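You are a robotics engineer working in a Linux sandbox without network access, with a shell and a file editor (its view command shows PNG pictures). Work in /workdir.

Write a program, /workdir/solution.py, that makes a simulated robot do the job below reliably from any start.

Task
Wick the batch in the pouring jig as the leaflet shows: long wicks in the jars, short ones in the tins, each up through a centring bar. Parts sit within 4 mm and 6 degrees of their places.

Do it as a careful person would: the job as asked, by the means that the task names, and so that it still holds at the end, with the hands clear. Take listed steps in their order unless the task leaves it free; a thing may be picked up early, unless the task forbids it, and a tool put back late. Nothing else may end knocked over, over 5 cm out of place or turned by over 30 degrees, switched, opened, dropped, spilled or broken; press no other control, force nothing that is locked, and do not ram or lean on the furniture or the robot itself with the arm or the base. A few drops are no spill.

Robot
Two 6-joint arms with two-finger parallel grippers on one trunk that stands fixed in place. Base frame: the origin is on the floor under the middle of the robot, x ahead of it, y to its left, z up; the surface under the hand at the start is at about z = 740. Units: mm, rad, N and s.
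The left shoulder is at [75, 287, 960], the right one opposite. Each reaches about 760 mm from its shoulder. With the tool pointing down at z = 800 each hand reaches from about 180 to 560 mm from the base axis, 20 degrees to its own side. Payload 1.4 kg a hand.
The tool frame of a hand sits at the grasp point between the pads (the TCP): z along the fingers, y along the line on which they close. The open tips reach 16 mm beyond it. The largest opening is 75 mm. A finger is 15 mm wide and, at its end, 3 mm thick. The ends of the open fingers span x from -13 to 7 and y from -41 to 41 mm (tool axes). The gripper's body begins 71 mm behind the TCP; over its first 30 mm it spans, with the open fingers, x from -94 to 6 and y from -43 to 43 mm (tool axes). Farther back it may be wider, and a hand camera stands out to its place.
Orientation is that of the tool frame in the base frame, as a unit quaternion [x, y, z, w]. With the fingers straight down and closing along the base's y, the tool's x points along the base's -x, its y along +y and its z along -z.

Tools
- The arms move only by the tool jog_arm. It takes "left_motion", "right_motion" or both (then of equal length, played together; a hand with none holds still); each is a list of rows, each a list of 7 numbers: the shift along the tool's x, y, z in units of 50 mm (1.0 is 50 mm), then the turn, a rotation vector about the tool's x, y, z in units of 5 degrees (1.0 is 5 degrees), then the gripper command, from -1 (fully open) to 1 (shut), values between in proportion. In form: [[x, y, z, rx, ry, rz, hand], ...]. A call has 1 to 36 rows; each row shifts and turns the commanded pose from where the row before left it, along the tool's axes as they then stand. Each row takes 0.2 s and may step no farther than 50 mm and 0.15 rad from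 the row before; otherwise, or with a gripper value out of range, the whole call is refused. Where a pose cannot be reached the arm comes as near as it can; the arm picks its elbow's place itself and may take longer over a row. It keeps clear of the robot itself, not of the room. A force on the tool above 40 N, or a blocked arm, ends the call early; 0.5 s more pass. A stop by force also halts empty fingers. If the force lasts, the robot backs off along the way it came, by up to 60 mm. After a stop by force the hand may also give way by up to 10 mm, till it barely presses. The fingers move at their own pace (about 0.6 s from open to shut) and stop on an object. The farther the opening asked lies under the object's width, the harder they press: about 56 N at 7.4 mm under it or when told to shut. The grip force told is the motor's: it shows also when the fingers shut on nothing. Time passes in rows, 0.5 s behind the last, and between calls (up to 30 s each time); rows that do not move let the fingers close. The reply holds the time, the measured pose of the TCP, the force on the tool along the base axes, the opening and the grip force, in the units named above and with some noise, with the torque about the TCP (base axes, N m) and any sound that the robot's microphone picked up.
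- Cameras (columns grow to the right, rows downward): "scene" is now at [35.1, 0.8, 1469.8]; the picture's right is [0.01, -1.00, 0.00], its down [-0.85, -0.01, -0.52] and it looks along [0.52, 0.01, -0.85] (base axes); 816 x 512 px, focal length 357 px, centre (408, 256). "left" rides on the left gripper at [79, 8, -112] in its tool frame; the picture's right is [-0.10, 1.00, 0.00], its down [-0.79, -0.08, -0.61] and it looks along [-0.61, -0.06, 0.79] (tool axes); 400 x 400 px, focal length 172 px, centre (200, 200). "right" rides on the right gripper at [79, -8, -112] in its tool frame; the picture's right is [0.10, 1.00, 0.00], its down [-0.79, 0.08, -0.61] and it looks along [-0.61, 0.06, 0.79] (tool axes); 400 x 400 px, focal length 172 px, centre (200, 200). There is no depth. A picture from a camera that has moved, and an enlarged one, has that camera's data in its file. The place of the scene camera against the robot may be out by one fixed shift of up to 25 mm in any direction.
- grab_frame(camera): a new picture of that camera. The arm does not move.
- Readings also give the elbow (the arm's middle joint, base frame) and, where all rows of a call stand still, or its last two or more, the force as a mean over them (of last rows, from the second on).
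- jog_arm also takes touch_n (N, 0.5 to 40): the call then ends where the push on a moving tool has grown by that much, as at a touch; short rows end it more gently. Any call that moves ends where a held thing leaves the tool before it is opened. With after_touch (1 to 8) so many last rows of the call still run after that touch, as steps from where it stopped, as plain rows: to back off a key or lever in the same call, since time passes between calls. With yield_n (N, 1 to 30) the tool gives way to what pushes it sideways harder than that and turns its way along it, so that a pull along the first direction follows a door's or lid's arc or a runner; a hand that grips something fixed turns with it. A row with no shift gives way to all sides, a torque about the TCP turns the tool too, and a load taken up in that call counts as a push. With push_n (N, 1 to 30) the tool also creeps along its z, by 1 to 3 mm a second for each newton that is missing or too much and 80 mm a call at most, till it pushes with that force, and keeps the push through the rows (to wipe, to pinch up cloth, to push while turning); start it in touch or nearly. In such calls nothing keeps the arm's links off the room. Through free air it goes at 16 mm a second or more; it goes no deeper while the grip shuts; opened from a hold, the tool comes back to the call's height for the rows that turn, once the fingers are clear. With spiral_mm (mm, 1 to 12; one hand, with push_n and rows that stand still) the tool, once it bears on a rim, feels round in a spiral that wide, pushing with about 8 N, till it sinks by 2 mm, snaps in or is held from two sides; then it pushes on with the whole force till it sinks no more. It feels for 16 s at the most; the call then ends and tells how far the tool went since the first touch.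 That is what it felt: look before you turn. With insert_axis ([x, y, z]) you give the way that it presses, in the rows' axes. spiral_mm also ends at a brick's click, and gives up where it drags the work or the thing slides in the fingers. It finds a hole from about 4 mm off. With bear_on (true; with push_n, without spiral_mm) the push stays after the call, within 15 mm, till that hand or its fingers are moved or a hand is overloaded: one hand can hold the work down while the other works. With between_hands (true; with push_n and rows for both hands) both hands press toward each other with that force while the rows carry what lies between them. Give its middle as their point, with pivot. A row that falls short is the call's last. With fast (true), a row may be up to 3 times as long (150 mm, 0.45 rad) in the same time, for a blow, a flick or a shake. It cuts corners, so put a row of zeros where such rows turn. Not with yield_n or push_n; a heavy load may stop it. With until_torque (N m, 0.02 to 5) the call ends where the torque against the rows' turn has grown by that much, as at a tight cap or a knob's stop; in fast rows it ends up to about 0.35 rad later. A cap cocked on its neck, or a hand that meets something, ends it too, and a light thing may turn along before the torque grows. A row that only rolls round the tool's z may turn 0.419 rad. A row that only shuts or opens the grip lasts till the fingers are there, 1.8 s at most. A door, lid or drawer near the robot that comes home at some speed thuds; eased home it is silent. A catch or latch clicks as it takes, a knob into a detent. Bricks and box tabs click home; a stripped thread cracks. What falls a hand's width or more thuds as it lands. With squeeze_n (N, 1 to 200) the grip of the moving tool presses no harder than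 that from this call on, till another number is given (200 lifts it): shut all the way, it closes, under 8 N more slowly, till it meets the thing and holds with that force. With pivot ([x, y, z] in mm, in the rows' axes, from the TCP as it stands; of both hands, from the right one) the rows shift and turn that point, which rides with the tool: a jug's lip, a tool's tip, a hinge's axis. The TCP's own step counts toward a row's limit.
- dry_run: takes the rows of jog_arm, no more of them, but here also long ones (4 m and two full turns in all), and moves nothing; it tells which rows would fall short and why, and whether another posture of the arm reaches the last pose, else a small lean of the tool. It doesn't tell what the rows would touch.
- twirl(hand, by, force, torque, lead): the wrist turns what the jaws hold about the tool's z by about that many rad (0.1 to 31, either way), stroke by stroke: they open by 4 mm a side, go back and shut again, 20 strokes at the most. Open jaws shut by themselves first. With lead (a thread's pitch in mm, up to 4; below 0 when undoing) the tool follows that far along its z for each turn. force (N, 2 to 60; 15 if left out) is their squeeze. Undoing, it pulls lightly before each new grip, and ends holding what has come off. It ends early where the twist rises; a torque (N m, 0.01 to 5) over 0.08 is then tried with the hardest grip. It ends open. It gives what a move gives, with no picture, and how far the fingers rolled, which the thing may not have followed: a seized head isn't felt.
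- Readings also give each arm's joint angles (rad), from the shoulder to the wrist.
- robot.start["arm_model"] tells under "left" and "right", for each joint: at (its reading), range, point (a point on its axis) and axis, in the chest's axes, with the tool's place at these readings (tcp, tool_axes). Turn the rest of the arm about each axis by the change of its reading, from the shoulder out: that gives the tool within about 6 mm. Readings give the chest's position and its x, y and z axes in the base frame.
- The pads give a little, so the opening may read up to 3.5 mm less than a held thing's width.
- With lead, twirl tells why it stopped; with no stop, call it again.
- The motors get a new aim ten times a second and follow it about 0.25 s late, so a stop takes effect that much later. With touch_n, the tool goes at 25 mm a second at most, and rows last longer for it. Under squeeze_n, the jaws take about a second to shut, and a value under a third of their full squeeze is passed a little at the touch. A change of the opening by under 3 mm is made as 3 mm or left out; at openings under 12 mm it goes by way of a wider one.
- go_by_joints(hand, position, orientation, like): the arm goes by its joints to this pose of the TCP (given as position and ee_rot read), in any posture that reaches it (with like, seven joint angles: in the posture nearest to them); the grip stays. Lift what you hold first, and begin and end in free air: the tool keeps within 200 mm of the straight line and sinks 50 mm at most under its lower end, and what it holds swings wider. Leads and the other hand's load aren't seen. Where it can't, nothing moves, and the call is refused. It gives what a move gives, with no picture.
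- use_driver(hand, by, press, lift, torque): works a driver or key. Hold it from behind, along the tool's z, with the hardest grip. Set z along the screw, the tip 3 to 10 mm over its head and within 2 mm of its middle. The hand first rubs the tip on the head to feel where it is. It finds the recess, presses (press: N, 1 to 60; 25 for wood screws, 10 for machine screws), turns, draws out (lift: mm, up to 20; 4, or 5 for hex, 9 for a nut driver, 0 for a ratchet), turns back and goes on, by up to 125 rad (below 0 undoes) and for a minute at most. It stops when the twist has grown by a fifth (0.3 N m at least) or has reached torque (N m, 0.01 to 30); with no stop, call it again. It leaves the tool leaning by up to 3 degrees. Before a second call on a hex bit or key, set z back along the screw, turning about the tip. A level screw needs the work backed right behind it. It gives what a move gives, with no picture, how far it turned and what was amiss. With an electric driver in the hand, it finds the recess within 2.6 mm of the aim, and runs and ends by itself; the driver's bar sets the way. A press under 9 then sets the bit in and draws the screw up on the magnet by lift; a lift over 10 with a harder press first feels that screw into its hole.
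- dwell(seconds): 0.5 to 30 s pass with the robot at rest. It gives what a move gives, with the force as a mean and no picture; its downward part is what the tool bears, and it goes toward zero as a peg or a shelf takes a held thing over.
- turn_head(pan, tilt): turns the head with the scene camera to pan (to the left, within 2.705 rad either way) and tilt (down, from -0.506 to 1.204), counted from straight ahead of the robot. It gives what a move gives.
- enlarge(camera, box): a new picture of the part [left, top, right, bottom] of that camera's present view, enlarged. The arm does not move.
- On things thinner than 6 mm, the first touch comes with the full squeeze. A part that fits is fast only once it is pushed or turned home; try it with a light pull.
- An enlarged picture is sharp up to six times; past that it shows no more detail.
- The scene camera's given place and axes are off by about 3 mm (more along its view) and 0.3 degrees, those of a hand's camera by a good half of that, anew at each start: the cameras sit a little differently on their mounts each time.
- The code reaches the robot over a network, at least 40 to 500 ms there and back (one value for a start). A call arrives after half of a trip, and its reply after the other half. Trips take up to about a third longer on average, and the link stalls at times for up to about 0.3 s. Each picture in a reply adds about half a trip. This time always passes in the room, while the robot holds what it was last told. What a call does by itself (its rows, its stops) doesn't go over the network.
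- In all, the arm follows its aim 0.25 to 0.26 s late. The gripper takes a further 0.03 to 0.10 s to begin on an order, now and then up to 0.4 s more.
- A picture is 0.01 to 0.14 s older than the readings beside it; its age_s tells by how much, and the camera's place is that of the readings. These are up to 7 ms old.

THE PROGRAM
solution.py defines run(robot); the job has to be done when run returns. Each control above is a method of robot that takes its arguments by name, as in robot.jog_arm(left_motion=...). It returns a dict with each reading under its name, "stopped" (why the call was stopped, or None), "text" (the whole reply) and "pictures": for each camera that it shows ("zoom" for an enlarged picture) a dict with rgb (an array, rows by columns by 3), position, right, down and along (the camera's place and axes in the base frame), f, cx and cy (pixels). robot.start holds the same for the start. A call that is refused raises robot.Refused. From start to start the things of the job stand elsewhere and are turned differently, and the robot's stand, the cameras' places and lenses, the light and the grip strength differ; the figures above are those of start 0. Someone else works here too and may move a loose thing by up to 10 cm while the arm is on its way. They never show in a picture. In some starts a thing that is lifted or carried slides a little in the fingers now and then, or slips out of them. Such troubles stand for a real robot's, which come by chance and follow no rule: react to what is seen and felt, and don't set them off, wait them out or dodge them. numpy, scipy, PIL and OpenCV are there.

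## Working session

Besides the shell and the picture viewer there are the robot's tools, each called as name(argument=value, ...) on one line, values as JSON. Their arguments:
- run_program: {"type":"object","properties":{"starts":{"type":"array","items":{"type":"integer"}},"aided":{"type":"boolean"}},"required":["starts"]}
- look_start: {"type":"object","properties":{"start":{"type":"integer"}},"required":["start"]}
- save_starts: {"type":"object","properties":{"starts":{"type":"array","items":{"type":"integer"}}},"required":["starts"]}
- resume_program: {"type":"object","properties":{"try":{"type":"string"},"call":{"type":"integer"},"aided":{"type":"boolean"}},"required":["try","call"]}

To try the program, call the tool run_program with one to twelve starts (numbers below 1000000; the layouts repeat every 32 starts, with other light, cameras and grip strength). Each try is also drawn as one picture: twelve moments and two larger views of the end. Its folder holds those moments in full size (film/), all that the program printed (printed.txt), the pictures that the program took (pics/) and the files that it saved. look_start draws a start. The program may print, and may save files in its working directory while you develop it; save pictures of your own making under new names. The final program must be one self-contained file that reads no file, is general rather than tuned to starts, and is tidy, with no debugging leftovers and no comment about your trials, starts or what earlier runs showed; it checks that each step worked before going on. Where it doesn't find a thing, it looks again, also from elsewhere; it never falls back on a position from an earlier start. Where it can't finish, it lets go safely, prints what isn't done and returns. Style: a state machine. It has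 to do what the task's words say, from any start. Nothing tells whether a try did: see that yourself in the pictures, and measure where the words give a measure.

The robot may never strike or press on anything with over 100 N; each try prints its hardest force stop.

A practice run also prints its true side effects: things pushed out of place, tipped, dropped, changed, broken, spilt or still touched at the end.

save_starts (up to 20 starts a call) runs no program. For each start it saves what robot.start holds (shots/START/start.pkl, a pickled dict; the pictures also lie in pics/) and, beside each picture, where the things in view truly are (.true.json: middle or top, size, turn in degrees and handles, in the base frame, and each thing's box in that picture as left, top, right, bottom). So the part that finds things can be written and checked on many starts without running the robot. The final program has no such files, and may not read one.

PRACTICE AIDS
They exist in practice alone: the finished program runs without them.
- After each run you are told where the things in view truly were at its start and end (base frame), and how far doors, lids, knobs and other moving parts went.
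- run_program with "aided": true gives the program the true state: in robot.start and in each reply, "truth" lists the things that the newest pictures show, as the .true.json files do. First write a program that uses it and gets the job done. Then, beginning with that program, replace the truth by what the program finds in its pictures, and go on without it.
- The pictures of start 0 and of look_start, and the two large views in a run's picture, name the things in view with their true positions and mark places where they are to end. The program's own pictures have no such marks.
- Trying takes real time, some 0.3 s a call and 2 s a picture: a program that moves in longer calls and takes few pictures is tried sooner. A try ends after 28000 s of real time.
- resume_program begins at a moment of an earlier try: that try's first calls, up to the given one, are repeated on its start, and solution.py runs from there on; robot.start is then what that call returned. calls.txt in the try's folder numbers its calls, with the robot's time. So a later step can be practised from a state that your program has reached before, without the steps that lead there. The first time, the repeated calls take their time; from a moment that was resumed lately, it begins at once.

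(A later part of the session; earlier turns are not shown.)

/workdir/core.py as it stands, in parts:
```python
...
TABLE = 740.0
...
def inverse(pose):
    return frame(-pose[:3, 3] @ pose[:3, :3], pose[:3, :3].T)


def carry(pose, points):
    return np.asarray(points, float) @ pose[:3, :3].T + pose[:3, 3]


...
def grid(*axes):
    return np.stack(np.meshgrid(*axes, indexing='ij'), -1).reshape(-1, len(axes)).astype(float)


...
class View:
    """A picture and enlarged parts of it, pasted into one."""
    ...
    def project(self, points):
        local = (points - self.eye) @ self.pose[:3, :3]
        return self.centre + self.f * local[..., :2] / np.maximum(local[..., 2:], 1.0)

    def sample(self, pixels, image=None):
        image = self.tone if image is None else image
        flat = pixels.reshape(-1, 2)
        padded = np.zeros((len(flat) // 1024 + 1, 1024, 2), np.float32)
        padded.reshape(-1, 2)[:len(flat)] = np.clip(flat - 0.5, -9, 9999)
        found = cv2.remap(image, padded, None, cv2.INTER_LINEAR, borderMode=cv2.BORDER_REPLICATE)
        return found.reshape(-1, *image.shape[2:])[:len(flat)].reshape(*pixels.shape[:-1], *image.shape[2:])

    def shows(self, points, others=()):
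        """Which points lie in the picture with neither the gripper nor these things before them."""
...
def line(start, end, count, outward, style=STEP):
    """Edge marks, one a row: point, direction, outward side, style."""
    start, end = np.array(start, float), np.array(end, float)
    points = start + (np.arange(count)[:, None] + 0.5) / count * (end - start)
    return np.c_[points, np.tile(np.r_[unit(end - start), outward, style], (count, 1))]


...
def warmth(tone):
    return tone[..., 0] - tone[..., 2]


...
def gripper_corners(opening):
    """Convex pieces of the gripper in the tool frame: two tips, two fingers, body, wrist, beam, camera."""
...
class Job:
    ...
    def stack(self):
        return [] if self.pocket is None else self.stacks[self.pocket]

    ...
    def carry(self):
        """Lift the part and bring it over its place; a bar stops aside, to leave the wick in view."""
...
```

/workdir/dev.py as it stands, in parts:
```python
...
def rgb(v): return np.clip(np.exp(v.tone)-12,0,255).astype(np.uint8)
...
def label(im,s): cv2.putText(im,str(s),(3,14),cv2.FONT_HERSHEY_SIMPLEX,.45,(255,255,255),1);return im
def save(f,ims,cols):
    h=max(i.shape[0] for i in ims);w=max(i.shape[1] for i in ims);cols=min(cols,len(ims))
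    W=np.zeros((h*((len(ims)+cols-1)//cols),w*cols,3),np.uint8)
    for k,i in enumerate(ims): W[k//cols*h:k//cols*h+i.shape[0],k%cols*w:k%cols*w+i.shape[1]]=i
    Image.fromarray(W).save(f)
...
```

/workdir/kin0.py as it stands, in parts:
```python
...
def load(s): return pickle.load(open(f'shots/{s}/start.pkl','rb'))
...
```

```bash
cd /workdir && cat harness.py dev.py ed.py pics.py t23.py
```

```text
# ---------------- development harness ----------------
import pickle as _pk, time as _time, traceback as _tb, os as _os, sys as _sys, io as _io, signal as _sig, faulthandler as _fh, builtins as _bi
np.set_printoptions(precision=1, suppress=True, linewidth=220)
_U = np.r_[1, 1, 1, 57.3, 57.3, 57.3]
_NAME = {'amber jar': JAR, 'low tin': TIN, 'long wick': LONG_WICK, 'short wick': SHORT_WICK, 'centring bar': BAR}
class _G: n = 0; truth = None; t = 0; job = None; view = None; hook = None; force = None; snaps = []; big = {}; t0 = 0; loc = ''; log = None
class _Dog(BaseException): pass
def _say(*a):
    s = ' '.join(str(x) for x in a)
    if _G.log: _G.log.write(s + '\n'); _G.log.flush()
    else: _bi.print(s)
def print(*a):
    _say('>>> #%d' % _G.n, *a)
    if _G.log: _bi.print('#%d' % _G.n, *a, flush=True)
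def _bite(*a): raise _Dog('watchdog')
def _arm_dog(on):
    try: _sig.setitimer(_sig.ITIMER_PROF, 100 if on else 0)
    except Exception: pass
    try: _fh.dump_traceback_later(300, exit=True, file=_sys.__stderr__) if on else _fh.cancel_dump_traceback_later()
    except Exception: pass
class _Recorder:
    def __init__(s, robot): s._r, s.start, s.Refused, s.log = robot, robot.start, robot.Refused, []
    def __getattr__(s, name):
        def call(**kw):
            _G.n += 1
            if _G.n > 2200 or _time.time() - _G.t0 > 2700: raise _Dog('too long')
            _arm_dog(False)
            try: r = getattr(s._r, name)(**kw)
            except s.Refused as e:
                s.log.append((name, kw, str(e))); print('REFUSED', name, e); raise
            finally: _arm_dog(True)
            d = dict(r); d['pictures'] = {k: {a: (cv2.imencode('.png', b, [16, 1])[1] if a == 'rgb' else b) for a, b in p.items()} for k, p in (r.get('pictures') or {}).items()}
            s.log.append((name, kw, d))
            if r.get('truth'): _G.truth = r['truth']
            _G.t = r.get('t', _G.t)
            if 'left_force' in r: _G.force = r
            if r.get('stopped'): print('STOPPED', r['stopped'])
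            extra = [l for l in r['text'].split('\n') if name == 'jog_arm' and not l.startswith(('t:', 'left', 'right', 'chest', 'head', 'truth'))]
            if extra: print('TEXT', extra)
            return r
        return call
class _Snap(_pk.Pickler):
    def persistent_id(s, o):
        if isinstance(o, _Recorder): return 'robot'
        if isinstance(o, View): return 'view'
        if isinstance(o, np.ndarray) and o.size > 1000: _G.big[id(o)] = o; return ('big', id(o))
        if isinstance(o, type) and o.__name__ in ('Thing', 'Arm', 'Grasp', 'Job', 'State'): return ('class', o.__name__)
def _snap(what):
    try: f = _io.BytesIO(); _Snap(f).dump(_G.job); _G.snaps.append((_G.n, what, f.getvalue()))
    except Exception as e: _G.snaps.append((_G.n, what, repr(e)))
def _true(part):
    """truth of the part relative to the believed pose (world shifted onto the true jig)"""
    if not _G.truth or _G.job.jig is None: return ''
    j = _G.job.jig.position; M = frame([385 + 50 * round((j[0] - 385) / 50), 20 + 50 * round((j[1] - 20) / 50), 740]) @ inverse(_G.job.jig.pose)
    c = carry(M, (part.position + part.top) / 2); L = [t for t in _G.truth if _NAME.get(t['name']) == part.kind]
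    if not L: return 'true: unseen'
    t = min(L, key=lambda t: np.linalg.norm(c - t['centre']))
    return 'true-est %s tilt %s/%.1f' % (t['centre'] - c, t['tilt'], np.degrees(lean(part.pose))) + (' yaw %.1f' % np.degrees(wrap(np.radians(t['yaw']) - heading(M @ part.pose), np.pi)) if part.kind == BAR else '')
def _wrap(cls, name, after):
    f = getattr(cls, name, None)
    if f is None: return
    def g(self, *a, **k):
        p0 = self.pose if cls is Arm else None; n0 = _G.n
        if cls is Job: _snap(name)
        r = f(self, *a, **k)
        try: after(self, r, p0, n0, *a, **k)
        except Exception: _say('log error', _tb.format_exc())
        return r
    setattr(cls, name, g)
def _seen(what):
    def f(job, r, p0, n0, *a, **k):
        p = job.part; v = _G.view; s = sighting(v, p, job.things)
        x = ''
        if what == 'load': x = 'hold %s axis %s open %.1f' % (job.hold[:3, 3], job.hold[:3, 2] * 57.3, job.arm.opening) + ' fits %.2f/%.2f' % getattr(p, 'fits', (0, 0))
        if what == 'check': x = 'off %s top %s' % (step_between(job.target.pose, p.pose) * _U, p.top - job.target.top) + ' fits %.2f/%.2f' % getattr(p, 'fits', (0, 0)) + ' tip %s' % (job.wick and getattr(job, 'tip_note', ''),)
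        _say('  #%d %s %s s=%s loc %s | %s %s' % (_G.n, what, getattr(r, 'name', r), s and round(s, 2), _G.loc, x, _true(p)))
        if _G.hook: _G.hook(what, job, v)
    return f
def _loc(arm, r, p0, n0, view, *a, **k):
    _G.view = view; _G.loc = step_between(p0, arm.pose) * _U if r else 'FAILED'
    if not _G.job.calibrated: _say('  #%d cal' % _G.n, arm.name, _G.loc)
_wrap(Arm, 'locate', _loc)
_wrap(Arm, 'settle', lambda arm, r, p0, n0, goal, point, *a, **k: _say('  #%d settle %s n=%d from %s to %s' % (_G.n, r, _G.n - n0, carry(p0, point) - carry(goal, point), step_between(goal @ frame(point), arm.pose @ frame(point)) * _U)))
_wrap(Arm, 'glide', lambda arm, r, p0, n0, goal, *a, **k: _G.job.hold is not None and 'learn' in k and _say('  #%d glide %s F %s' % (_G.n, step_between(goal @ frame(_G.job.hold[:3, 3]), arm.pose @ frame(_G.job.hold[:3, 3])) * _U, np.array(_G.force[arm.name + '_force']))))
_wrap(Job, 'watch_part', _seen('part')); _wrap(Job, 'watch_load', _seen('load')); _wrap(Job, 'watch_placed', _seen('check'))
_wrap(Job, 'survey', lambda job, r, *a: _say('#%d SURVEY' % _G.n, dict(collections.Counter(t.kind for t in job.loose)), [len(s) for s in job.stacks]))
def _chosen(job, r, *a):
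    if r is State.APPROACH:
        t, p = job.take, job.put
        _say('#%d t=%.0f CHOOSE %s at %s -> %s %s tilt %.0f az %.0f/%.0f%s open %d gap %.0f/%.0f' % (_G.n, _G.t, job.part.kind, job.part.position[:2], job.pocket if job.pocket is not None else job.target.position, t.arm.name, np.degrees(t.tilt), np.degrees(wrap(t.azimuth)), np.degrees(wrap(p.azimuth)), ' ENDS' * t.by_ends, t.opening, t.gap, p.gap))
_wrap(Job, 'choose', _chosen)
_wrap(Job, 'thread', lambda job, r, *a: job.wick and _say('  tip', getattr(job, 'tip_note', ''), _true(job.wick)))
for _n in ('approach', 'grasp', 'carry', 'check', 'set_down', 'finish', 'calibrate', 'inspect', 'search', 'review'): _wrap(Job, _n, lambda *a, **k: None)
def run(robot):
    rec = _Recorder(robot); _G.n = 0; _G.t0 = _time.time(); _G.snaps = []; replay = getattr(robot, 'replay', False) is True
    if not replay: _G.log = open('log.txt', 'w')
    try: _sig.signal(_sig.SIGPROF, _bite)
    except Exception as e: print('no signal watchdog', e)
    try:
        _arm_dog(True)
        _G.job = Job(rec); _G.job.run()
    except (Exception, _Dog): print(_tb.format_exc())
    finally:
        _arm_dog(False)
        print('END t=%.0f real %.0f cpu %.0f' % (_G.t, _time.time() - _G.t0, _time.process_time()))
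        if not replay: _pk.dump((robot.start, rec.log, _G.snaps, _G.big), open('rec.pkl', 'wb')); _G.log.close()
from core import *
import json,glob,pickle,time,sys,os
from PIL import Image
np.set_printoptions(precision=2,suppress=True,linewidth=200)
NAME={'amber jar':JAR,'low tin':TIN,'long wick':LONG_WICK,'short wick':SHORT_WICK,'centring bar':BAR}
def loadpic(f):
    f=f[:-4] if f.endswith('.png') else f
    p=json.load(open(f+'.json'))
    for k in ('position','right','down','along'): p[k]=np.array(p[k])
    p['rgb']=np.array(Image.open(f+'.png').convert('RGB')); return p
def rgb(v): return np.clip(np.exp(v.tone)-12,0,255).astype(np.uint8)
def overlay(v,things,scale=1,im=None,col=(0,255,0)):
    if im is None: im=cv2.resize(rgb(v),None,fx=scale,fy=scale,interpolation=cv2.INTER_CUBIC)
    for t in things:
        for u in v.project(edges(v,t,things)[:,:3])*scale: cv2.circle(im,(int(u[0]),int(u[1])),1,col,-1)
    return im
def crop(v,things,t,half=60,size=400,marks=True):
    c=(t.position+t.top)/2;u=v.project(c);h=half*v.f/v.depth(c);s=size/(2*h)
    A=np.array([[s,0,-s*(u[0]-h-.5)-.5],[0,s,-s*(u[1]-h-.5)-.5]]);im=cv2.warpAffine(rgb(v),A,(size,size),flags=cv2.INTER_CUBIC)
    if marks:
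        for th in things:
            for w in (v.project(edges(v,th,things)[:,:3])-u+h)*s:
                if 0<=w[0]<size and 0<=w[1]<size: im[int(w[1]),int(w[0])]=(0,255,0) if th is t else (255,0,255);im[max(int(w[1])-1,0),int(w[0])]=im[int(w[1]),int(w[0])]
    return im
def label(im,s): cv2.putText(im,str(s),(3,14),cv2.FONT_HERSHEY_SIMPLEX,.45,(255,255,255),1);return im
def save(f,ims,cols):
    h=max(i.shape[0] for i in ims);w=max(i.shape[1] for i in ims);cols=min(cols,len(ims))
    W=np.zeros((h*((len(ims)+cols-1)//cols),w*cols,3),np.uint8)
    for k,i in enumerate(ims): W[k//cols*h:k//cols*h+i.shape[0],k%cols*w:k%cols*w+i.shape[1]]=i
    Image.fromarray(W).save(f)
def truth007(s):
    T={}
    for L in json.load(open(f'runs/007_start{s}/truth.json')):
        for t in L or []: T[(t['name'],tuple(t['centre']))]=t
    return [standing(NAME[t['name']],t['centre'],np.radians(t['yaw'])) for t in T.values() if t['name'] in NAME]
def head007(s): return View([loadpic(f) for f in sorted(glob.glob(f'runs/007_start{s}/pics/*_zoom.png'))])

import io, core as _core
class Refused(Exception): pass
class Replay:
    replay=True; Refused=Refused
    def __init__(s,rec,n=0): s.start,s.log,s.n=rec[0],rec[1],n
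    def __getattr__(s,name):
        def call(**kw):
            nm,k,r=s.log[s.n]; assert nm==name,(s.n,nm,name); s.n+=1
            if isinstance(r,str): raise Refused(r)
            return reply(r)
        return call
def reply(r):
    d=dict(r); d['pictures']={k:{a:(cv2.imdecode(b,1) if a=='rgb' else b) for a,b in p.items()} for k,p in r['pictures'].items()}; return d
def record(run): return pickle.load(open(f'runs/{run}/rec.pkl','rb'))
def snapshot(rec,n,what=None):
    """the job as it was on entering the first snapshot at or after call n"""
    n,w,b=next(s for s in rec[2] if s[0]>=n and (what is None or s[1]==what)); R=Replay(rec,n)
    class U(pickle.Unpickler):
        def persistent_load(s,p): return R if p=='robot' else None if p=='view' else rec[3][p[1]] if p[0]=='big' else getattr(_core,p[1])
    job=U(io.BytesIO(b)).load(); return job,R,w
def pic(rec,n,scale=1):
    """picture of call number n (1-based)"""
    im=next(iter(reply(rec[1][n-1][2])['pictures'].values()))['rgb']
    return label(cv2.resize(im,None,fx=scale,fy=scale,interpolation=cv2.INTER_CUBIC),n)
def truth(rec,n):
    return next(r['truth'] for _,_,r in rec[1][:n][::-1] if not isinstance(r,str) and r.get('truth'))
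V='src/20_vision.py'; G='src/10_geometry.py'; F='src/30_find.py'; A='src/40_arm.py'; P='src/50_plan.py'; J='src/60_job.py'; H='harness.py'
def sub(f,a,b,n=1):
    s=open(f).read(); assert s.count(a)>=1,(f,a); open(f,'w').write(s.replace(a,b) if n==0 else s.replace(a,b,n))
def between(f,a,b,new):
    """replace from the start of a up to (not including) b"""
    s=open(f).read(); i=s.index(a); j=s.index(b,i+1) if b else len(s); open(f,'w').write(s[:i]+new+s[j:])
# pics.py RUN n... : the pictures of these calls
from dev import *
rec=record(sys.argv[1]); a=sys.argv[2:]; size=400
if a[0].startswith('s'): size=int(a[0][1:]); a=a[1:]
ims=[]
for n in map(int,a):
    im=next(iter(reply(rec[1][n-1][2])['pictures'].values()))['rgb']; s=size/im.shape[0]
    ims.append(label(cv2.resize(im,None,fx=s,fy=s,interpolation=cv2.INTER_AREA if s<1 else cv2.INTER_CUBIC),n))
save('v/m.png',ims,1600//size)
from dev import *
rec=record(sys.argv[1]); a,b=int(sys.argv[2]),int(sys.argv[3]); ims=[]
for n in range(a,b+1):
    nm,kw,r=rec[1][n-1]
    if isinstance(r,str): print(n,nm,r); continue
    side='left' if 'left' in str(kw)[:30] else 'right'
    s=''
    if 'left_position' in r: s='t=%.1f pos %s open %.1f gf %.0f F %s'%(r['t'],r[side+'_position'],r[side+'_opening'],r[side+'_gripper_force'],r[side+'_force'])
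    rows=kw.get(side+'_motion'); 
    print(n,nm,len(rows) if rows else '',s,r.get('stopped') or '')
    if r.get('truth') and len(sys.argv)>4 and nm=='enlarge': print('     ',[(t['centre'],t['tilt']) for t in r['truth'] if t['name']==sys.argv[4]])
    if nm=='enlarge': ims.append(cv2.resize(pic(rec,n),(400,400),interpolation=cv2.INTER_AREA))
if ims: save('v/m.png',ims,4)
```

```bash
cd /workdir && cat probe.py | head -80; cat > t28.py <<'E'
from dev import *
S=pickle.load(open('runs/016_start12/shots.pkl','rb'))
ims=[]
for tag,p,pose,fix,op in S:
    print(tag,op,pose[:3,3],p['rgb'].shape,p['f'])
    v=View([p]); v.pose=fix@v.pose
    s=600/p['rgb'].shape[0]
    im=cv2.resize(rgb(v),None,fx=s,fy=s,interpolation=cv2.INTER_CUBIC)
    for c in gripper_corners(op)[:5]:
        u=(v.project(carry(pose,c))*s).astype(np.int32)
        cv2.polylines(im,[cv2.convexHull(u)],True,(0,255,0),1)
    ims.append(label(im,f'{tag} {op}'))
save('v/m.png',ims,3)
E
python t28.py
```

```text
import pickle
def run(robot):
    job = Job(robot); job.survey(); job.calibrate()
    arm = job.arms[0]; out = []
    eye = job.head_view.eye
    def shot(tag):
        v = job.head_view
        px = v.project(carry(arm.pose, grid([-110, 110], [-70, 70], [-190, 30])))
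        lo, hi = np.maximum(px.min(0), 0), np.minimum(px.max(0), (816, 512))
        p = robot.enlarge(camera='scene', box=np.r_[lo, hi].tolist())['pictures']['zoom']
        out.append((tag, p, arm.pose, job.head_fix, arm.opening))
    point = np.array([400., 120., 1050.])
    sight = unit(point - eye)
    arm.travel(frame([380, 300, 1000], hand_axes(0, 0)), 1000, 45)
    for tag, k, sign in (('side', 1, 1), ('side2', 1, -1), ('back', 0, 1), ('front', 0, -1)):
        best = None
        for a in np.radians(np.arange(0, 360, 5)):
            z = Rotation.from_rotvec(a * sight).apply(unit(np.cross(sight, UP)))
            other = sign * sight
            axes = np.c_[np.cross(other, z), other, z] if k == 1 else np.c_[other, np.cross(z, other), z]
            pose = frame(point + axes @ [30, 0, 50], axes)
            l = arm.leeway(pose)
            if best is None or l > best[0]: best = l, pose
        print(tag, best[0])
        if best[0] < 0.02: continue
        arm.go_by_joints(arm.joints_for(best[1]))
        for opening in (75, 30):
            arm.work_fingers(opening); shot(tag)
    arm.work_fingers(55)
    arm.go_by_joints(arm.joints_for(frame([400, 400, 930], hand_axes(0, 0))))
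    for tilt in (0, -20, -30, -38, -46, -54, 0, 40, 48, 56):
        axes = hand_axes(0, np.radians(tilt)); x = 330 if tilt < 0 else 430
        top = frame([x, 400, 860], axes)
        print(tilt, 'leeway', arm.leeway(top), arm.leeway(frame([x, 400, 760], axes)))
        if min(arm.leeway(top), arm.leeway(frame([x, 400, 770], axes))) < 0.02: continue
        arm.travel(top, 860, 45)
        low = carry(top, np.vstack(gripper_corners(55)))[:, 2].min() - TABLE
        arm.glide(shifted(top, -(low - 22) * UP), 15)
        for k in range(14):
            goal = shifted(top, -(low - 22 + 3 * (k + 1)) * UP)
            arm.jog([arm.joints_for(goal)] * 3)
            r = robot.dwell(seconds=0.5); arm.read(r)
            F = np.array(r['left_force']); T = np.array(r['left_ft_torque']) * 1000
            if F[2] > 9:
                p = np.cross(F, T) / (F @ F); p = p + F / F[2] * (TABLE - arm.pose[2, 3] - p[2])
                print('tilt', tilt, 'true tilt %.1f' % np.degrees(np.arcsin(arm.pose[0, 2])), 'tcp height %.1f' % (arm.pose[2, 3] - TABLE), 'model clearance %.1f' % (carry(arm.pose, np.vstack(gripper_corners(55)))[:, 2].min() - TABLE), 'F', F, 'contact', (p @ arm.pose[:3, :3]).round())
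                break
        arm.glide(top, 25)
    pickle.dump(out, open('shots.pkl', 'wb'))
    job.park(arm)
side 75.0 [ 399.32   66.51 1026.94] (512, 816, 3) 923.4
side 29.9 [ 397.45   66.49 1028.15] (512, 816, 3) 922.9
back 74.8 [ 436.44   79.72 1024.84] (512, 816, 3) 1269.5
back 29.9 [ 436.14   79.02 1025.74] (512, 816, 3) 1268.5
front 74.8 [ 371.07   68.09 1052.88] (512, 816, 3) 964.0
front 31.0 [ 371.26   67.8  1052.29] (512, 816, 3) 962.9
```

View /workdir/v/m.png

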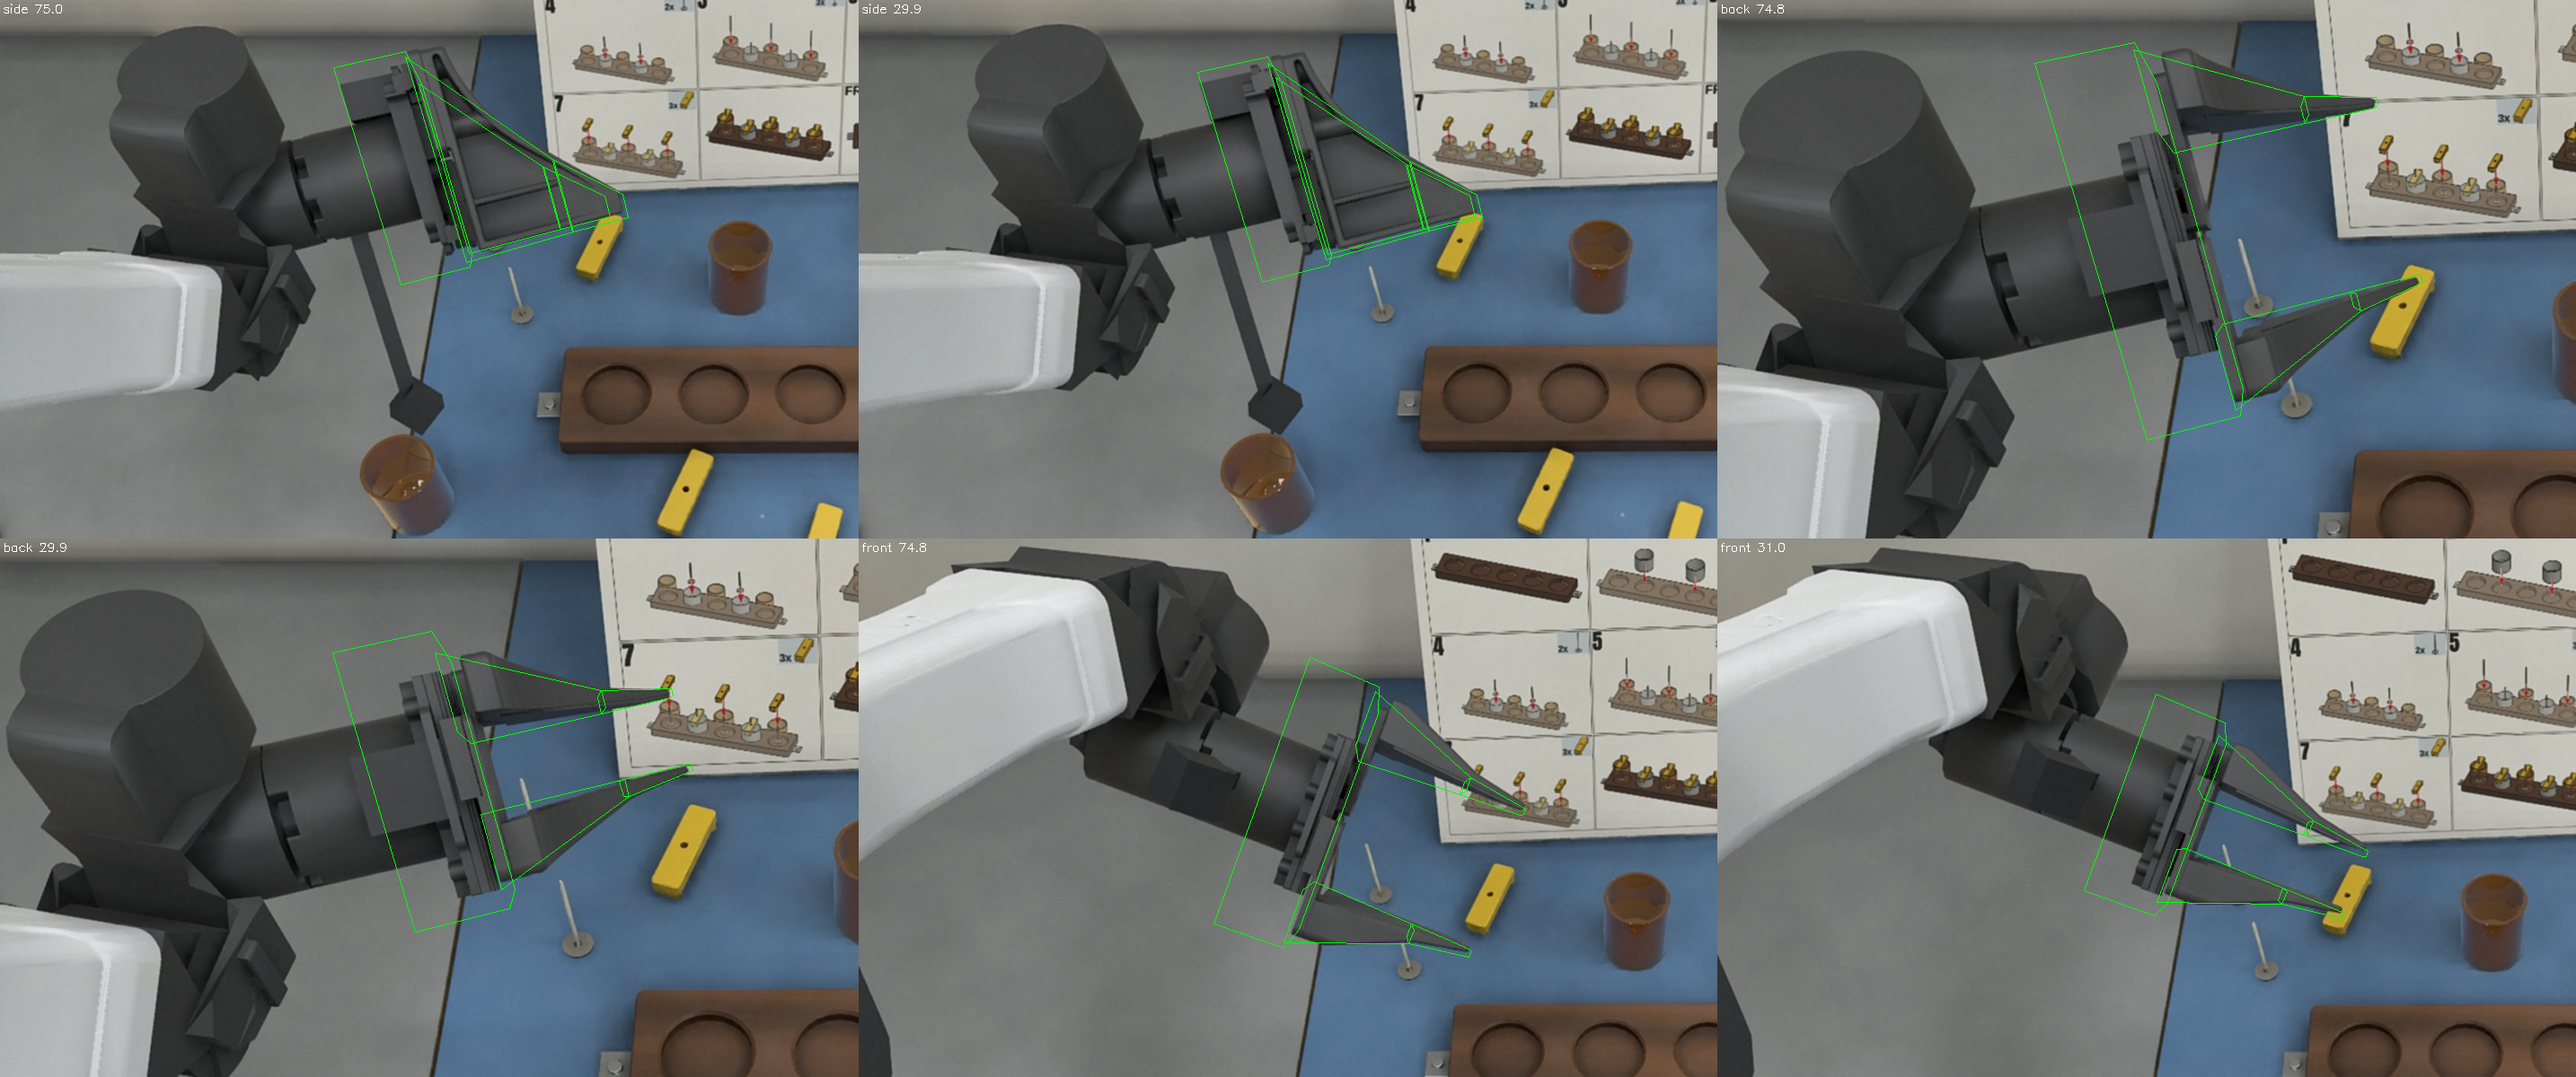

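```bash
cd /workdir && cat > t28.py <<'E'
from dev import *
S=pickle.load(open('runs/016_start12/shots.pkl','rb'))
ims=[]
def ortho(v,pose,plane,val,r0,r1,s=5):
    # plane 'y': image axes (z right, x down); plane 'x': (z right, y down)
    zz,uu=np.meshgrid(np.arange(-130,30,1/s),np.arange(r0,r1,1/s))
    P=np.stack([uu,np.full_like(uu,val),zz],-1) if plane=='y' else np.stack([np.full_like(uu,val),uu,zz],-1)
    px=v.project(carry(pose,P.reshape(-1,3))).reshape(*zz.shape,2).astype(np.float32)-.5
    im=cv2.remap(rgb(v),px,None,cv2.INTER_CUBIC); im=np.clip(im*1.7,0,255).astype(np.uint8)
    for z in range(-120,30,20): cv2.line(im,((z+130)*s,0),((z+130)*s,9999),(0,160,0),1); cv2.putText(im,str(z),((z+130)*s,12),0,.45,(255,0,0))
    for u in range(-120,120,20): cv2.line(im,(0,(u-r0)*s),(9999,(u-r0)*s),(0,160,0),1); cv2.putText(im,str(u),(0,(u-r0)*s),0,.45,(255,0,0))
    return im
for k,pl,val,r0,r1 in ((1,'y',-18,-110,30),(3,'x',-85,-70,70),(5,'x',5,-70,70),(2,'x',-85,-70,70)):
    tag,p,pose,fix,op=S[k]
    v=View([p]); v.pose=fix@v.pose; print(carry(inverse(pose),v.eye))
    ims.append(ortho(v,pose,pl,val,r0,r1))
save('v/m.png',ims,2)
E
python t28.py
```

```text
[ -18.77 -562.11  -54.  ]
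[-591.34  -15.82  -50.91]
[527.9    5.2  -48.27]
[-592.28  -15.44  -51.16]
```

View /workdir/v/m.png

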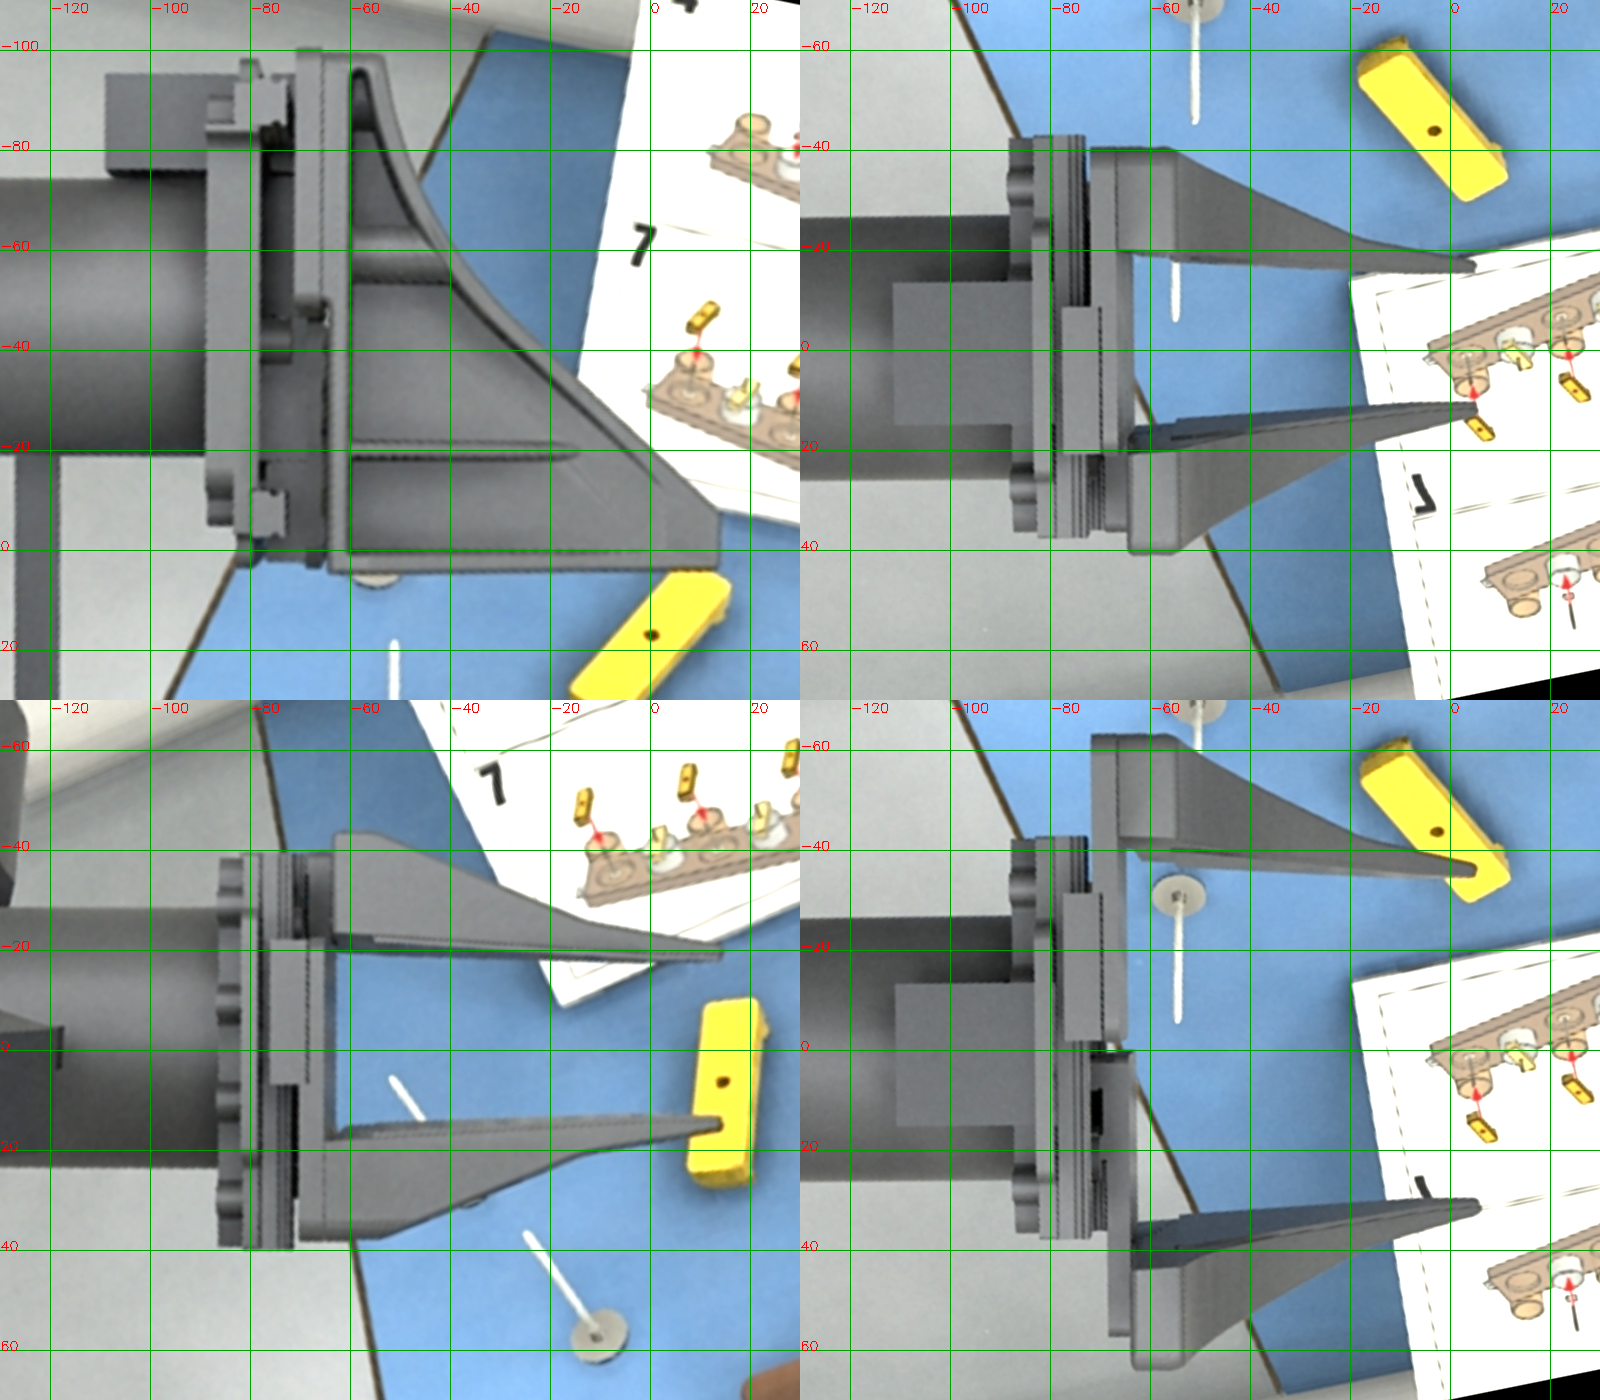

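save_starts(starts=[48,100,101,102,103,104,105,106,107,108,109,110,111,112,113,114,115,116,117,118])

```text
shots/48: start.pkl, pics/000_scene.true.json, pics/000_right.true.json, pics/000_left.true.json
shots/100: start.pkl, pics/000_scene.true.json, pics/000_right.true.json, pics/000_left.true.json
shots/101: start.pkl, pics/000_scene.true.json, pics/000_right.true.json, pics/000_left.true.json
shots/102: start.pkl, pics/000_scene.true.json, pics/000_right.true.json, pics/000_left.true.json
shots/103: start.pkl, pics/000_scene.true.json, pics/000_right.true.json, pics/000_left.true.json
shots/104: start.pkl, pics/000_scene.true.json, pics/000_right.true.json, pics/000_left.true.json
shots/105: start.pkl, pics/000_scene.true.json, pics/000_right.true.json, pics/000_left.true.json
shots/106: start.pkl, pics/000_scene.true.json, pics/000_right.true.json, pics/000_left.true.json
shots/107: start.pkl, pics/000_scene.true.json, pics/000_right.true.json, pics/000_left.true.json
shots/108: start.pkl, pics/000_scene.true.json, pics/000_right.true.json, pics/000_left.true.json
shots/109: start.pkl, pics/000_scene.true.json, pics/000_right.true.json, pics/000_left.true.json
shots/110: start.pkl, pics/000_scene.true.json, pics/000_right.true.json, pics/000_left.true.json
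shots/111: start.pkl, pics/000_scene.true.json, pics/000_right.true.json, pics/000_left.true.json
shots/112: start.pkl, pics/000_scene.true.json, pics/000_right.true.json, pics/000_left.true.json
shots/113: start.pkl, pics/000_scene.true.json, pics/000_right.true.json, pics/000_left.true.json
shots/114: start.pkl, pics/000_scene.true.json, pics/000_right.true.json, pics/000_left.true.json
shots/115: start.pkl, pics/000_scene.true.json, pics/000_right.true.json, pics/000_left.true.json
shots/116: start.pkl, pics/000_scene.true.json, pics/000_right.true.json, pics/000_left.true.json
shots/117: start.pkl, pics/000_scene.true.json, pics/000_right.true.json, pics/000_left.true.json
shots/118: start.pkl, pics/000_scene.true.json, pics/000_right.true.json, pics/000_left.true.json
```

```bash
cd /workdir && cat > t29.py <<'E'
from dev import *
rows=[]
for s in sorted(int(d) for d in os.listdir('shots')):
    st=pickle.load(open(f'shots/{s}/start.pkl','rb')); out=[]
    for cam in ('scene','left','right'):
        v=View([st['pictures'][cam]])
        P=grid(np.arange(300,650,8),np.arange(-450,200,8),[TABLE]); P=P[v.shows(P)]
        t=v.sample(v.project(P)); 
        w=warmth(t); m=np.median(t[(w<np.percentile(w,45))&(w>np.percentile(w,5))],0)
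        c=m-m.mean(); 
        x=[m.mean(),c[0]-c[2],c[1]-(c[0]+c[2])/2]
        if cam=='scene':
            T=json.load(open(f'shots/{s}/pics/000_scene.true.json'))
            P=grid(np.arange(250,650,8),np.arange(560,620,8),[TABLE]); t=np.median(v.sample(v.project(P)),0); x+=[t.mean(),t[0]-t[2],t[1]-(t[0]+t[2])/2]
        out+=x
    rows.append(out); print(s,np.array(out))
rows=np.array(rows); print(rows.mean(0)); print(rows.std(0))
E
python t29.py
```

```text
0 [ 4.67 -0.43  0.01  4.94  0.03  0.    4.88 -0.49  0.02  4.75 -0.42  0.02]
1 [ 4.74 -0.33 -0.01  4.2   0.13 -0.01  4.85 -0.38  0.02  4.7  -0.38  0.02]
2 [ 4.78 -0.37  0.02  4.87  0.07  0.01  4.9  -0.41  0.04  4.87 -0.35  0.03]
3 [ 4.81 -0.52  0.02  4.08 -0.06  0.    5.02 -0.51  0.03  4.73 -0.51  0.01]
4 [ 4.88 -0.42  0.01  4.96  0.03  0.    4.85 -0.38  0.02  4.93 -0.32  0.01]
5 [ 4.64 -0.45  0.    4.89 -0.03 -0.    4.72 -0.44  0.01  4.77 -0.45  0.  ]
6 [ 4.73 -0.49  0.02  4.95 -0.02  0.01  4.87 -0.41  0.02  4.73 -0.46  0.02]
7 [ 4.89 -0.48  0.04  4.77 -0.06  0.02  5.1  -0.45  0.04  5.02 -0.32  0.02]
8 [ 4.85 -0.43  0.02  4.98  0.01  0.02  4.96 -0.43  0.04  4.89 -0.44  0.03]
9 [ 4.6  -0.44  0.03  4.7   0.02  0.02  4.66 -0.44  0.04  4.7  -0.43  0.03]
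10 [ 4.86 -0.43 -0.01  4.91 -0.   -0.02  4.98 -0.55  0.03  4.72 -0.43 -0.  ]
11 [ 4.85 -0.46  0.03  5.    0.    0.02  5.04 -0.39  0.02  4.81 -0.49  0.03]
12 [ 4.81 -0.47  0.02  4.74  0.1   0.06  4.84 -0.45  0.03  4.75 -0.41  0.  ]
13 [ 4.53 -0.35 -0.    4.64  0.11 -0.    4.71 -0.43 -0.    4.68 -0.35  0.02]
14 [ 4.95 -0.36  0.02  5.05  0.08  0.02  5.15 -0.31  0.02  5.07 -0.35  0.04]
15 [ 4.82 -0.39  0.04  5.1   0.07  0.03  4.87 -0.38  0.02  4.64 -0.4   0.03]
16 [ 4.77 -0.37  0.03  4.85  0.11  0.02  4.86 -0.37  0.03  4.77 -0.4   0.03]
17 [ 4.88 -0.33  0.04  4.06  0.08  0.02  4.84 -0.46  0.03  4.68 -0.07  0.03]
18 [ 4.74 -0.36  0.01  4.89  0.08  0.01  4.8  -0.43  0.01  5.   -0.41  0.01]
19 [ 4.79 -0.53  0.01  5.16 -0.07 -0.    4.98 -0.49  0.02  4.94 -0.52  0.02]
20 [ 4.73 -0.44  0.04  5.07  0.01  0.03  4.82 -0.42  0.03  4.87 -0.38  0.02]
21 [ 4.78 -0.42  0.01  4.81  0.08  0.    4.99 -0.4   0.03  4.84 -0.43  0.02]
22 [ 4.84 -0.53  0.03  4.23 -0.06  0.02  4.86 -0.57  0.04  4.83 -0.54  0.02]
23 [ 4.68 -0.48  0.01  4.81 -0.03  0.    4.8  -0.42  0.01  4.74 -0.48  0.01]
24 [ 4.68 -0.36  0.04  4.9   0.11  0.03  4.84 -0.36  0.04  4.74 -0.3   0.04]
25 [ 4.73 -0.48 -0.    4.89 -0.02 -0.01  4.78 -0.48 -0.01  4.91 -0.48 -0.  ]
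26 [ 4.73 -0.44  0.02  5.    0.02  0.01  4.75 -0.43  0.02  4.78 -0.46  0.03]
27 [ 4.81 -0.4   0.02  4.9   0.05  0.02  4.89 -0.37  0.01  4.8  -0.43  0.03]
28 [ 4.87 -0.25  0.01  4.31  0.22 -0.01  4.92 -0.38  0.03  4.96 -0.46  0.04]
29 [ 4.75 -0.44  0.01  4.9  -0.01  0.    4.72 -0.39  0.01  4.84 -0.46  0.02]
30 [ 4.79 -0.43  0.02  4.94  0.02  0.01  4.85 -0.4   0.02  4.79 -0.41  0.02]
31 [ 4.9  -0.35  0.01  5.14  0.12 -0.01  5.04 -0.3   0.01  4.95 -0.41  0.02]
48 [ 4.74 -0.24  0.    4.88  0.26  0.01  4.79 -0.46  0.03  4.7  -0.51  0.03]
100 [ 4.78 -0.32 -0.01  4.93  0.12 -0.02  5.05 -0.49  0.    5.   -0.44  0.02]
101 [ 4.87 -0.44 -0.01  5.03  0.02 -0.01  4.99 -0.48  0.01  4.8  -0.47  0.01]
102 [ 4.78 -0.31  0.02  4.49  0.11  0.01  4.83 -0.31  0.03  4.9  -0.4   0.04]
103 [ 4.88 -0.44  0.01  5.11  0.02 -0.    4.9  -0.42  0.02  4.89 -0.4   0.01]
104 [ 4.81 -0.41  0.    4.99  0.06 -0.    5.06 -0.32  0.01  4.82 -0.41  0.02]
105 [ 4.52 -0.44  0.02  4.69  0.01  0.02  4.79 -0.47  0.01  4.69 -0.45  0.02]
106 [ 4.85 -0.46  0.03  5.1   0.01  0.02  5.02 -0.37  0.03  4.97 -0.41  0.02]
107 [ 4.77 -0.41  0.01  5.05  0.06  0.    4.96 -0.34 -0.02  4.81 -0.42  0.01]
108 [ 4.8  -0.34  0.03  4.84  0.13  0.03  4.92 -0.37  0.03  4.81 -0.33  0.03]
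109 [ 4.72 -0.49 -0.    4.92 -0.03 -0.01  4.88 -0.46 -0.    4.68 -0.43  0.  ]
110 [ 4.78 -0.47  0.04  4.94 -0.01  0.05  4.76 -0.36  0.02  4.79 -0.4   0.03]
111 [ 4.87 -0.44  0.03  5.02  0.01  0.02  5.01 -0.45  0.04  4.91 -0.44  0.01]
112 [ 4.59 -0.43  0.02  4.78  0.01  0.01  4.87 -0.47  0.02  4.8  -0.43  0.02]
113 [ 4.95 -0.41  0.01  4.73 -0.42  0.01  5.1  -0.52  0.02  4.8  -0.18  0.03]
114 [ 5.03 -0.4  -0.    5.22  0.06 -0.01  4.93 -0.39  0.    5.02 -0.43  0.01]
115 [ 4.82 -0.48 -0.01  5.4  -0.05 -0.01  4.99 -0.48  0.    5.02 -0.46  0.  ]
116 [ 4.95 -0.47  0.01  5.06 -0.02  0.    5.05 -0.46  0.02  5.01 -0.51  0.04]
117 [ 4.8  -0.37  0.01  4.88  0.1   0.    5.11 -0.52  0.05  5.01 -0.51  0.03]
118 [ 4.98 -0.44  0.03  5.1   0.    0.01  4.91 -0.41  0.02  4.83 -0.4   0.02]
[ 4.79 -0.42  0.02  4.86  0.03  0.01  4.91 -0.42  0.02  4.84 -0.41  0.02]
[0.1  0.06 0.01 0.27 0.09 0.02 0.11 0.06 0.01 0.11 0.08 0.01]
```

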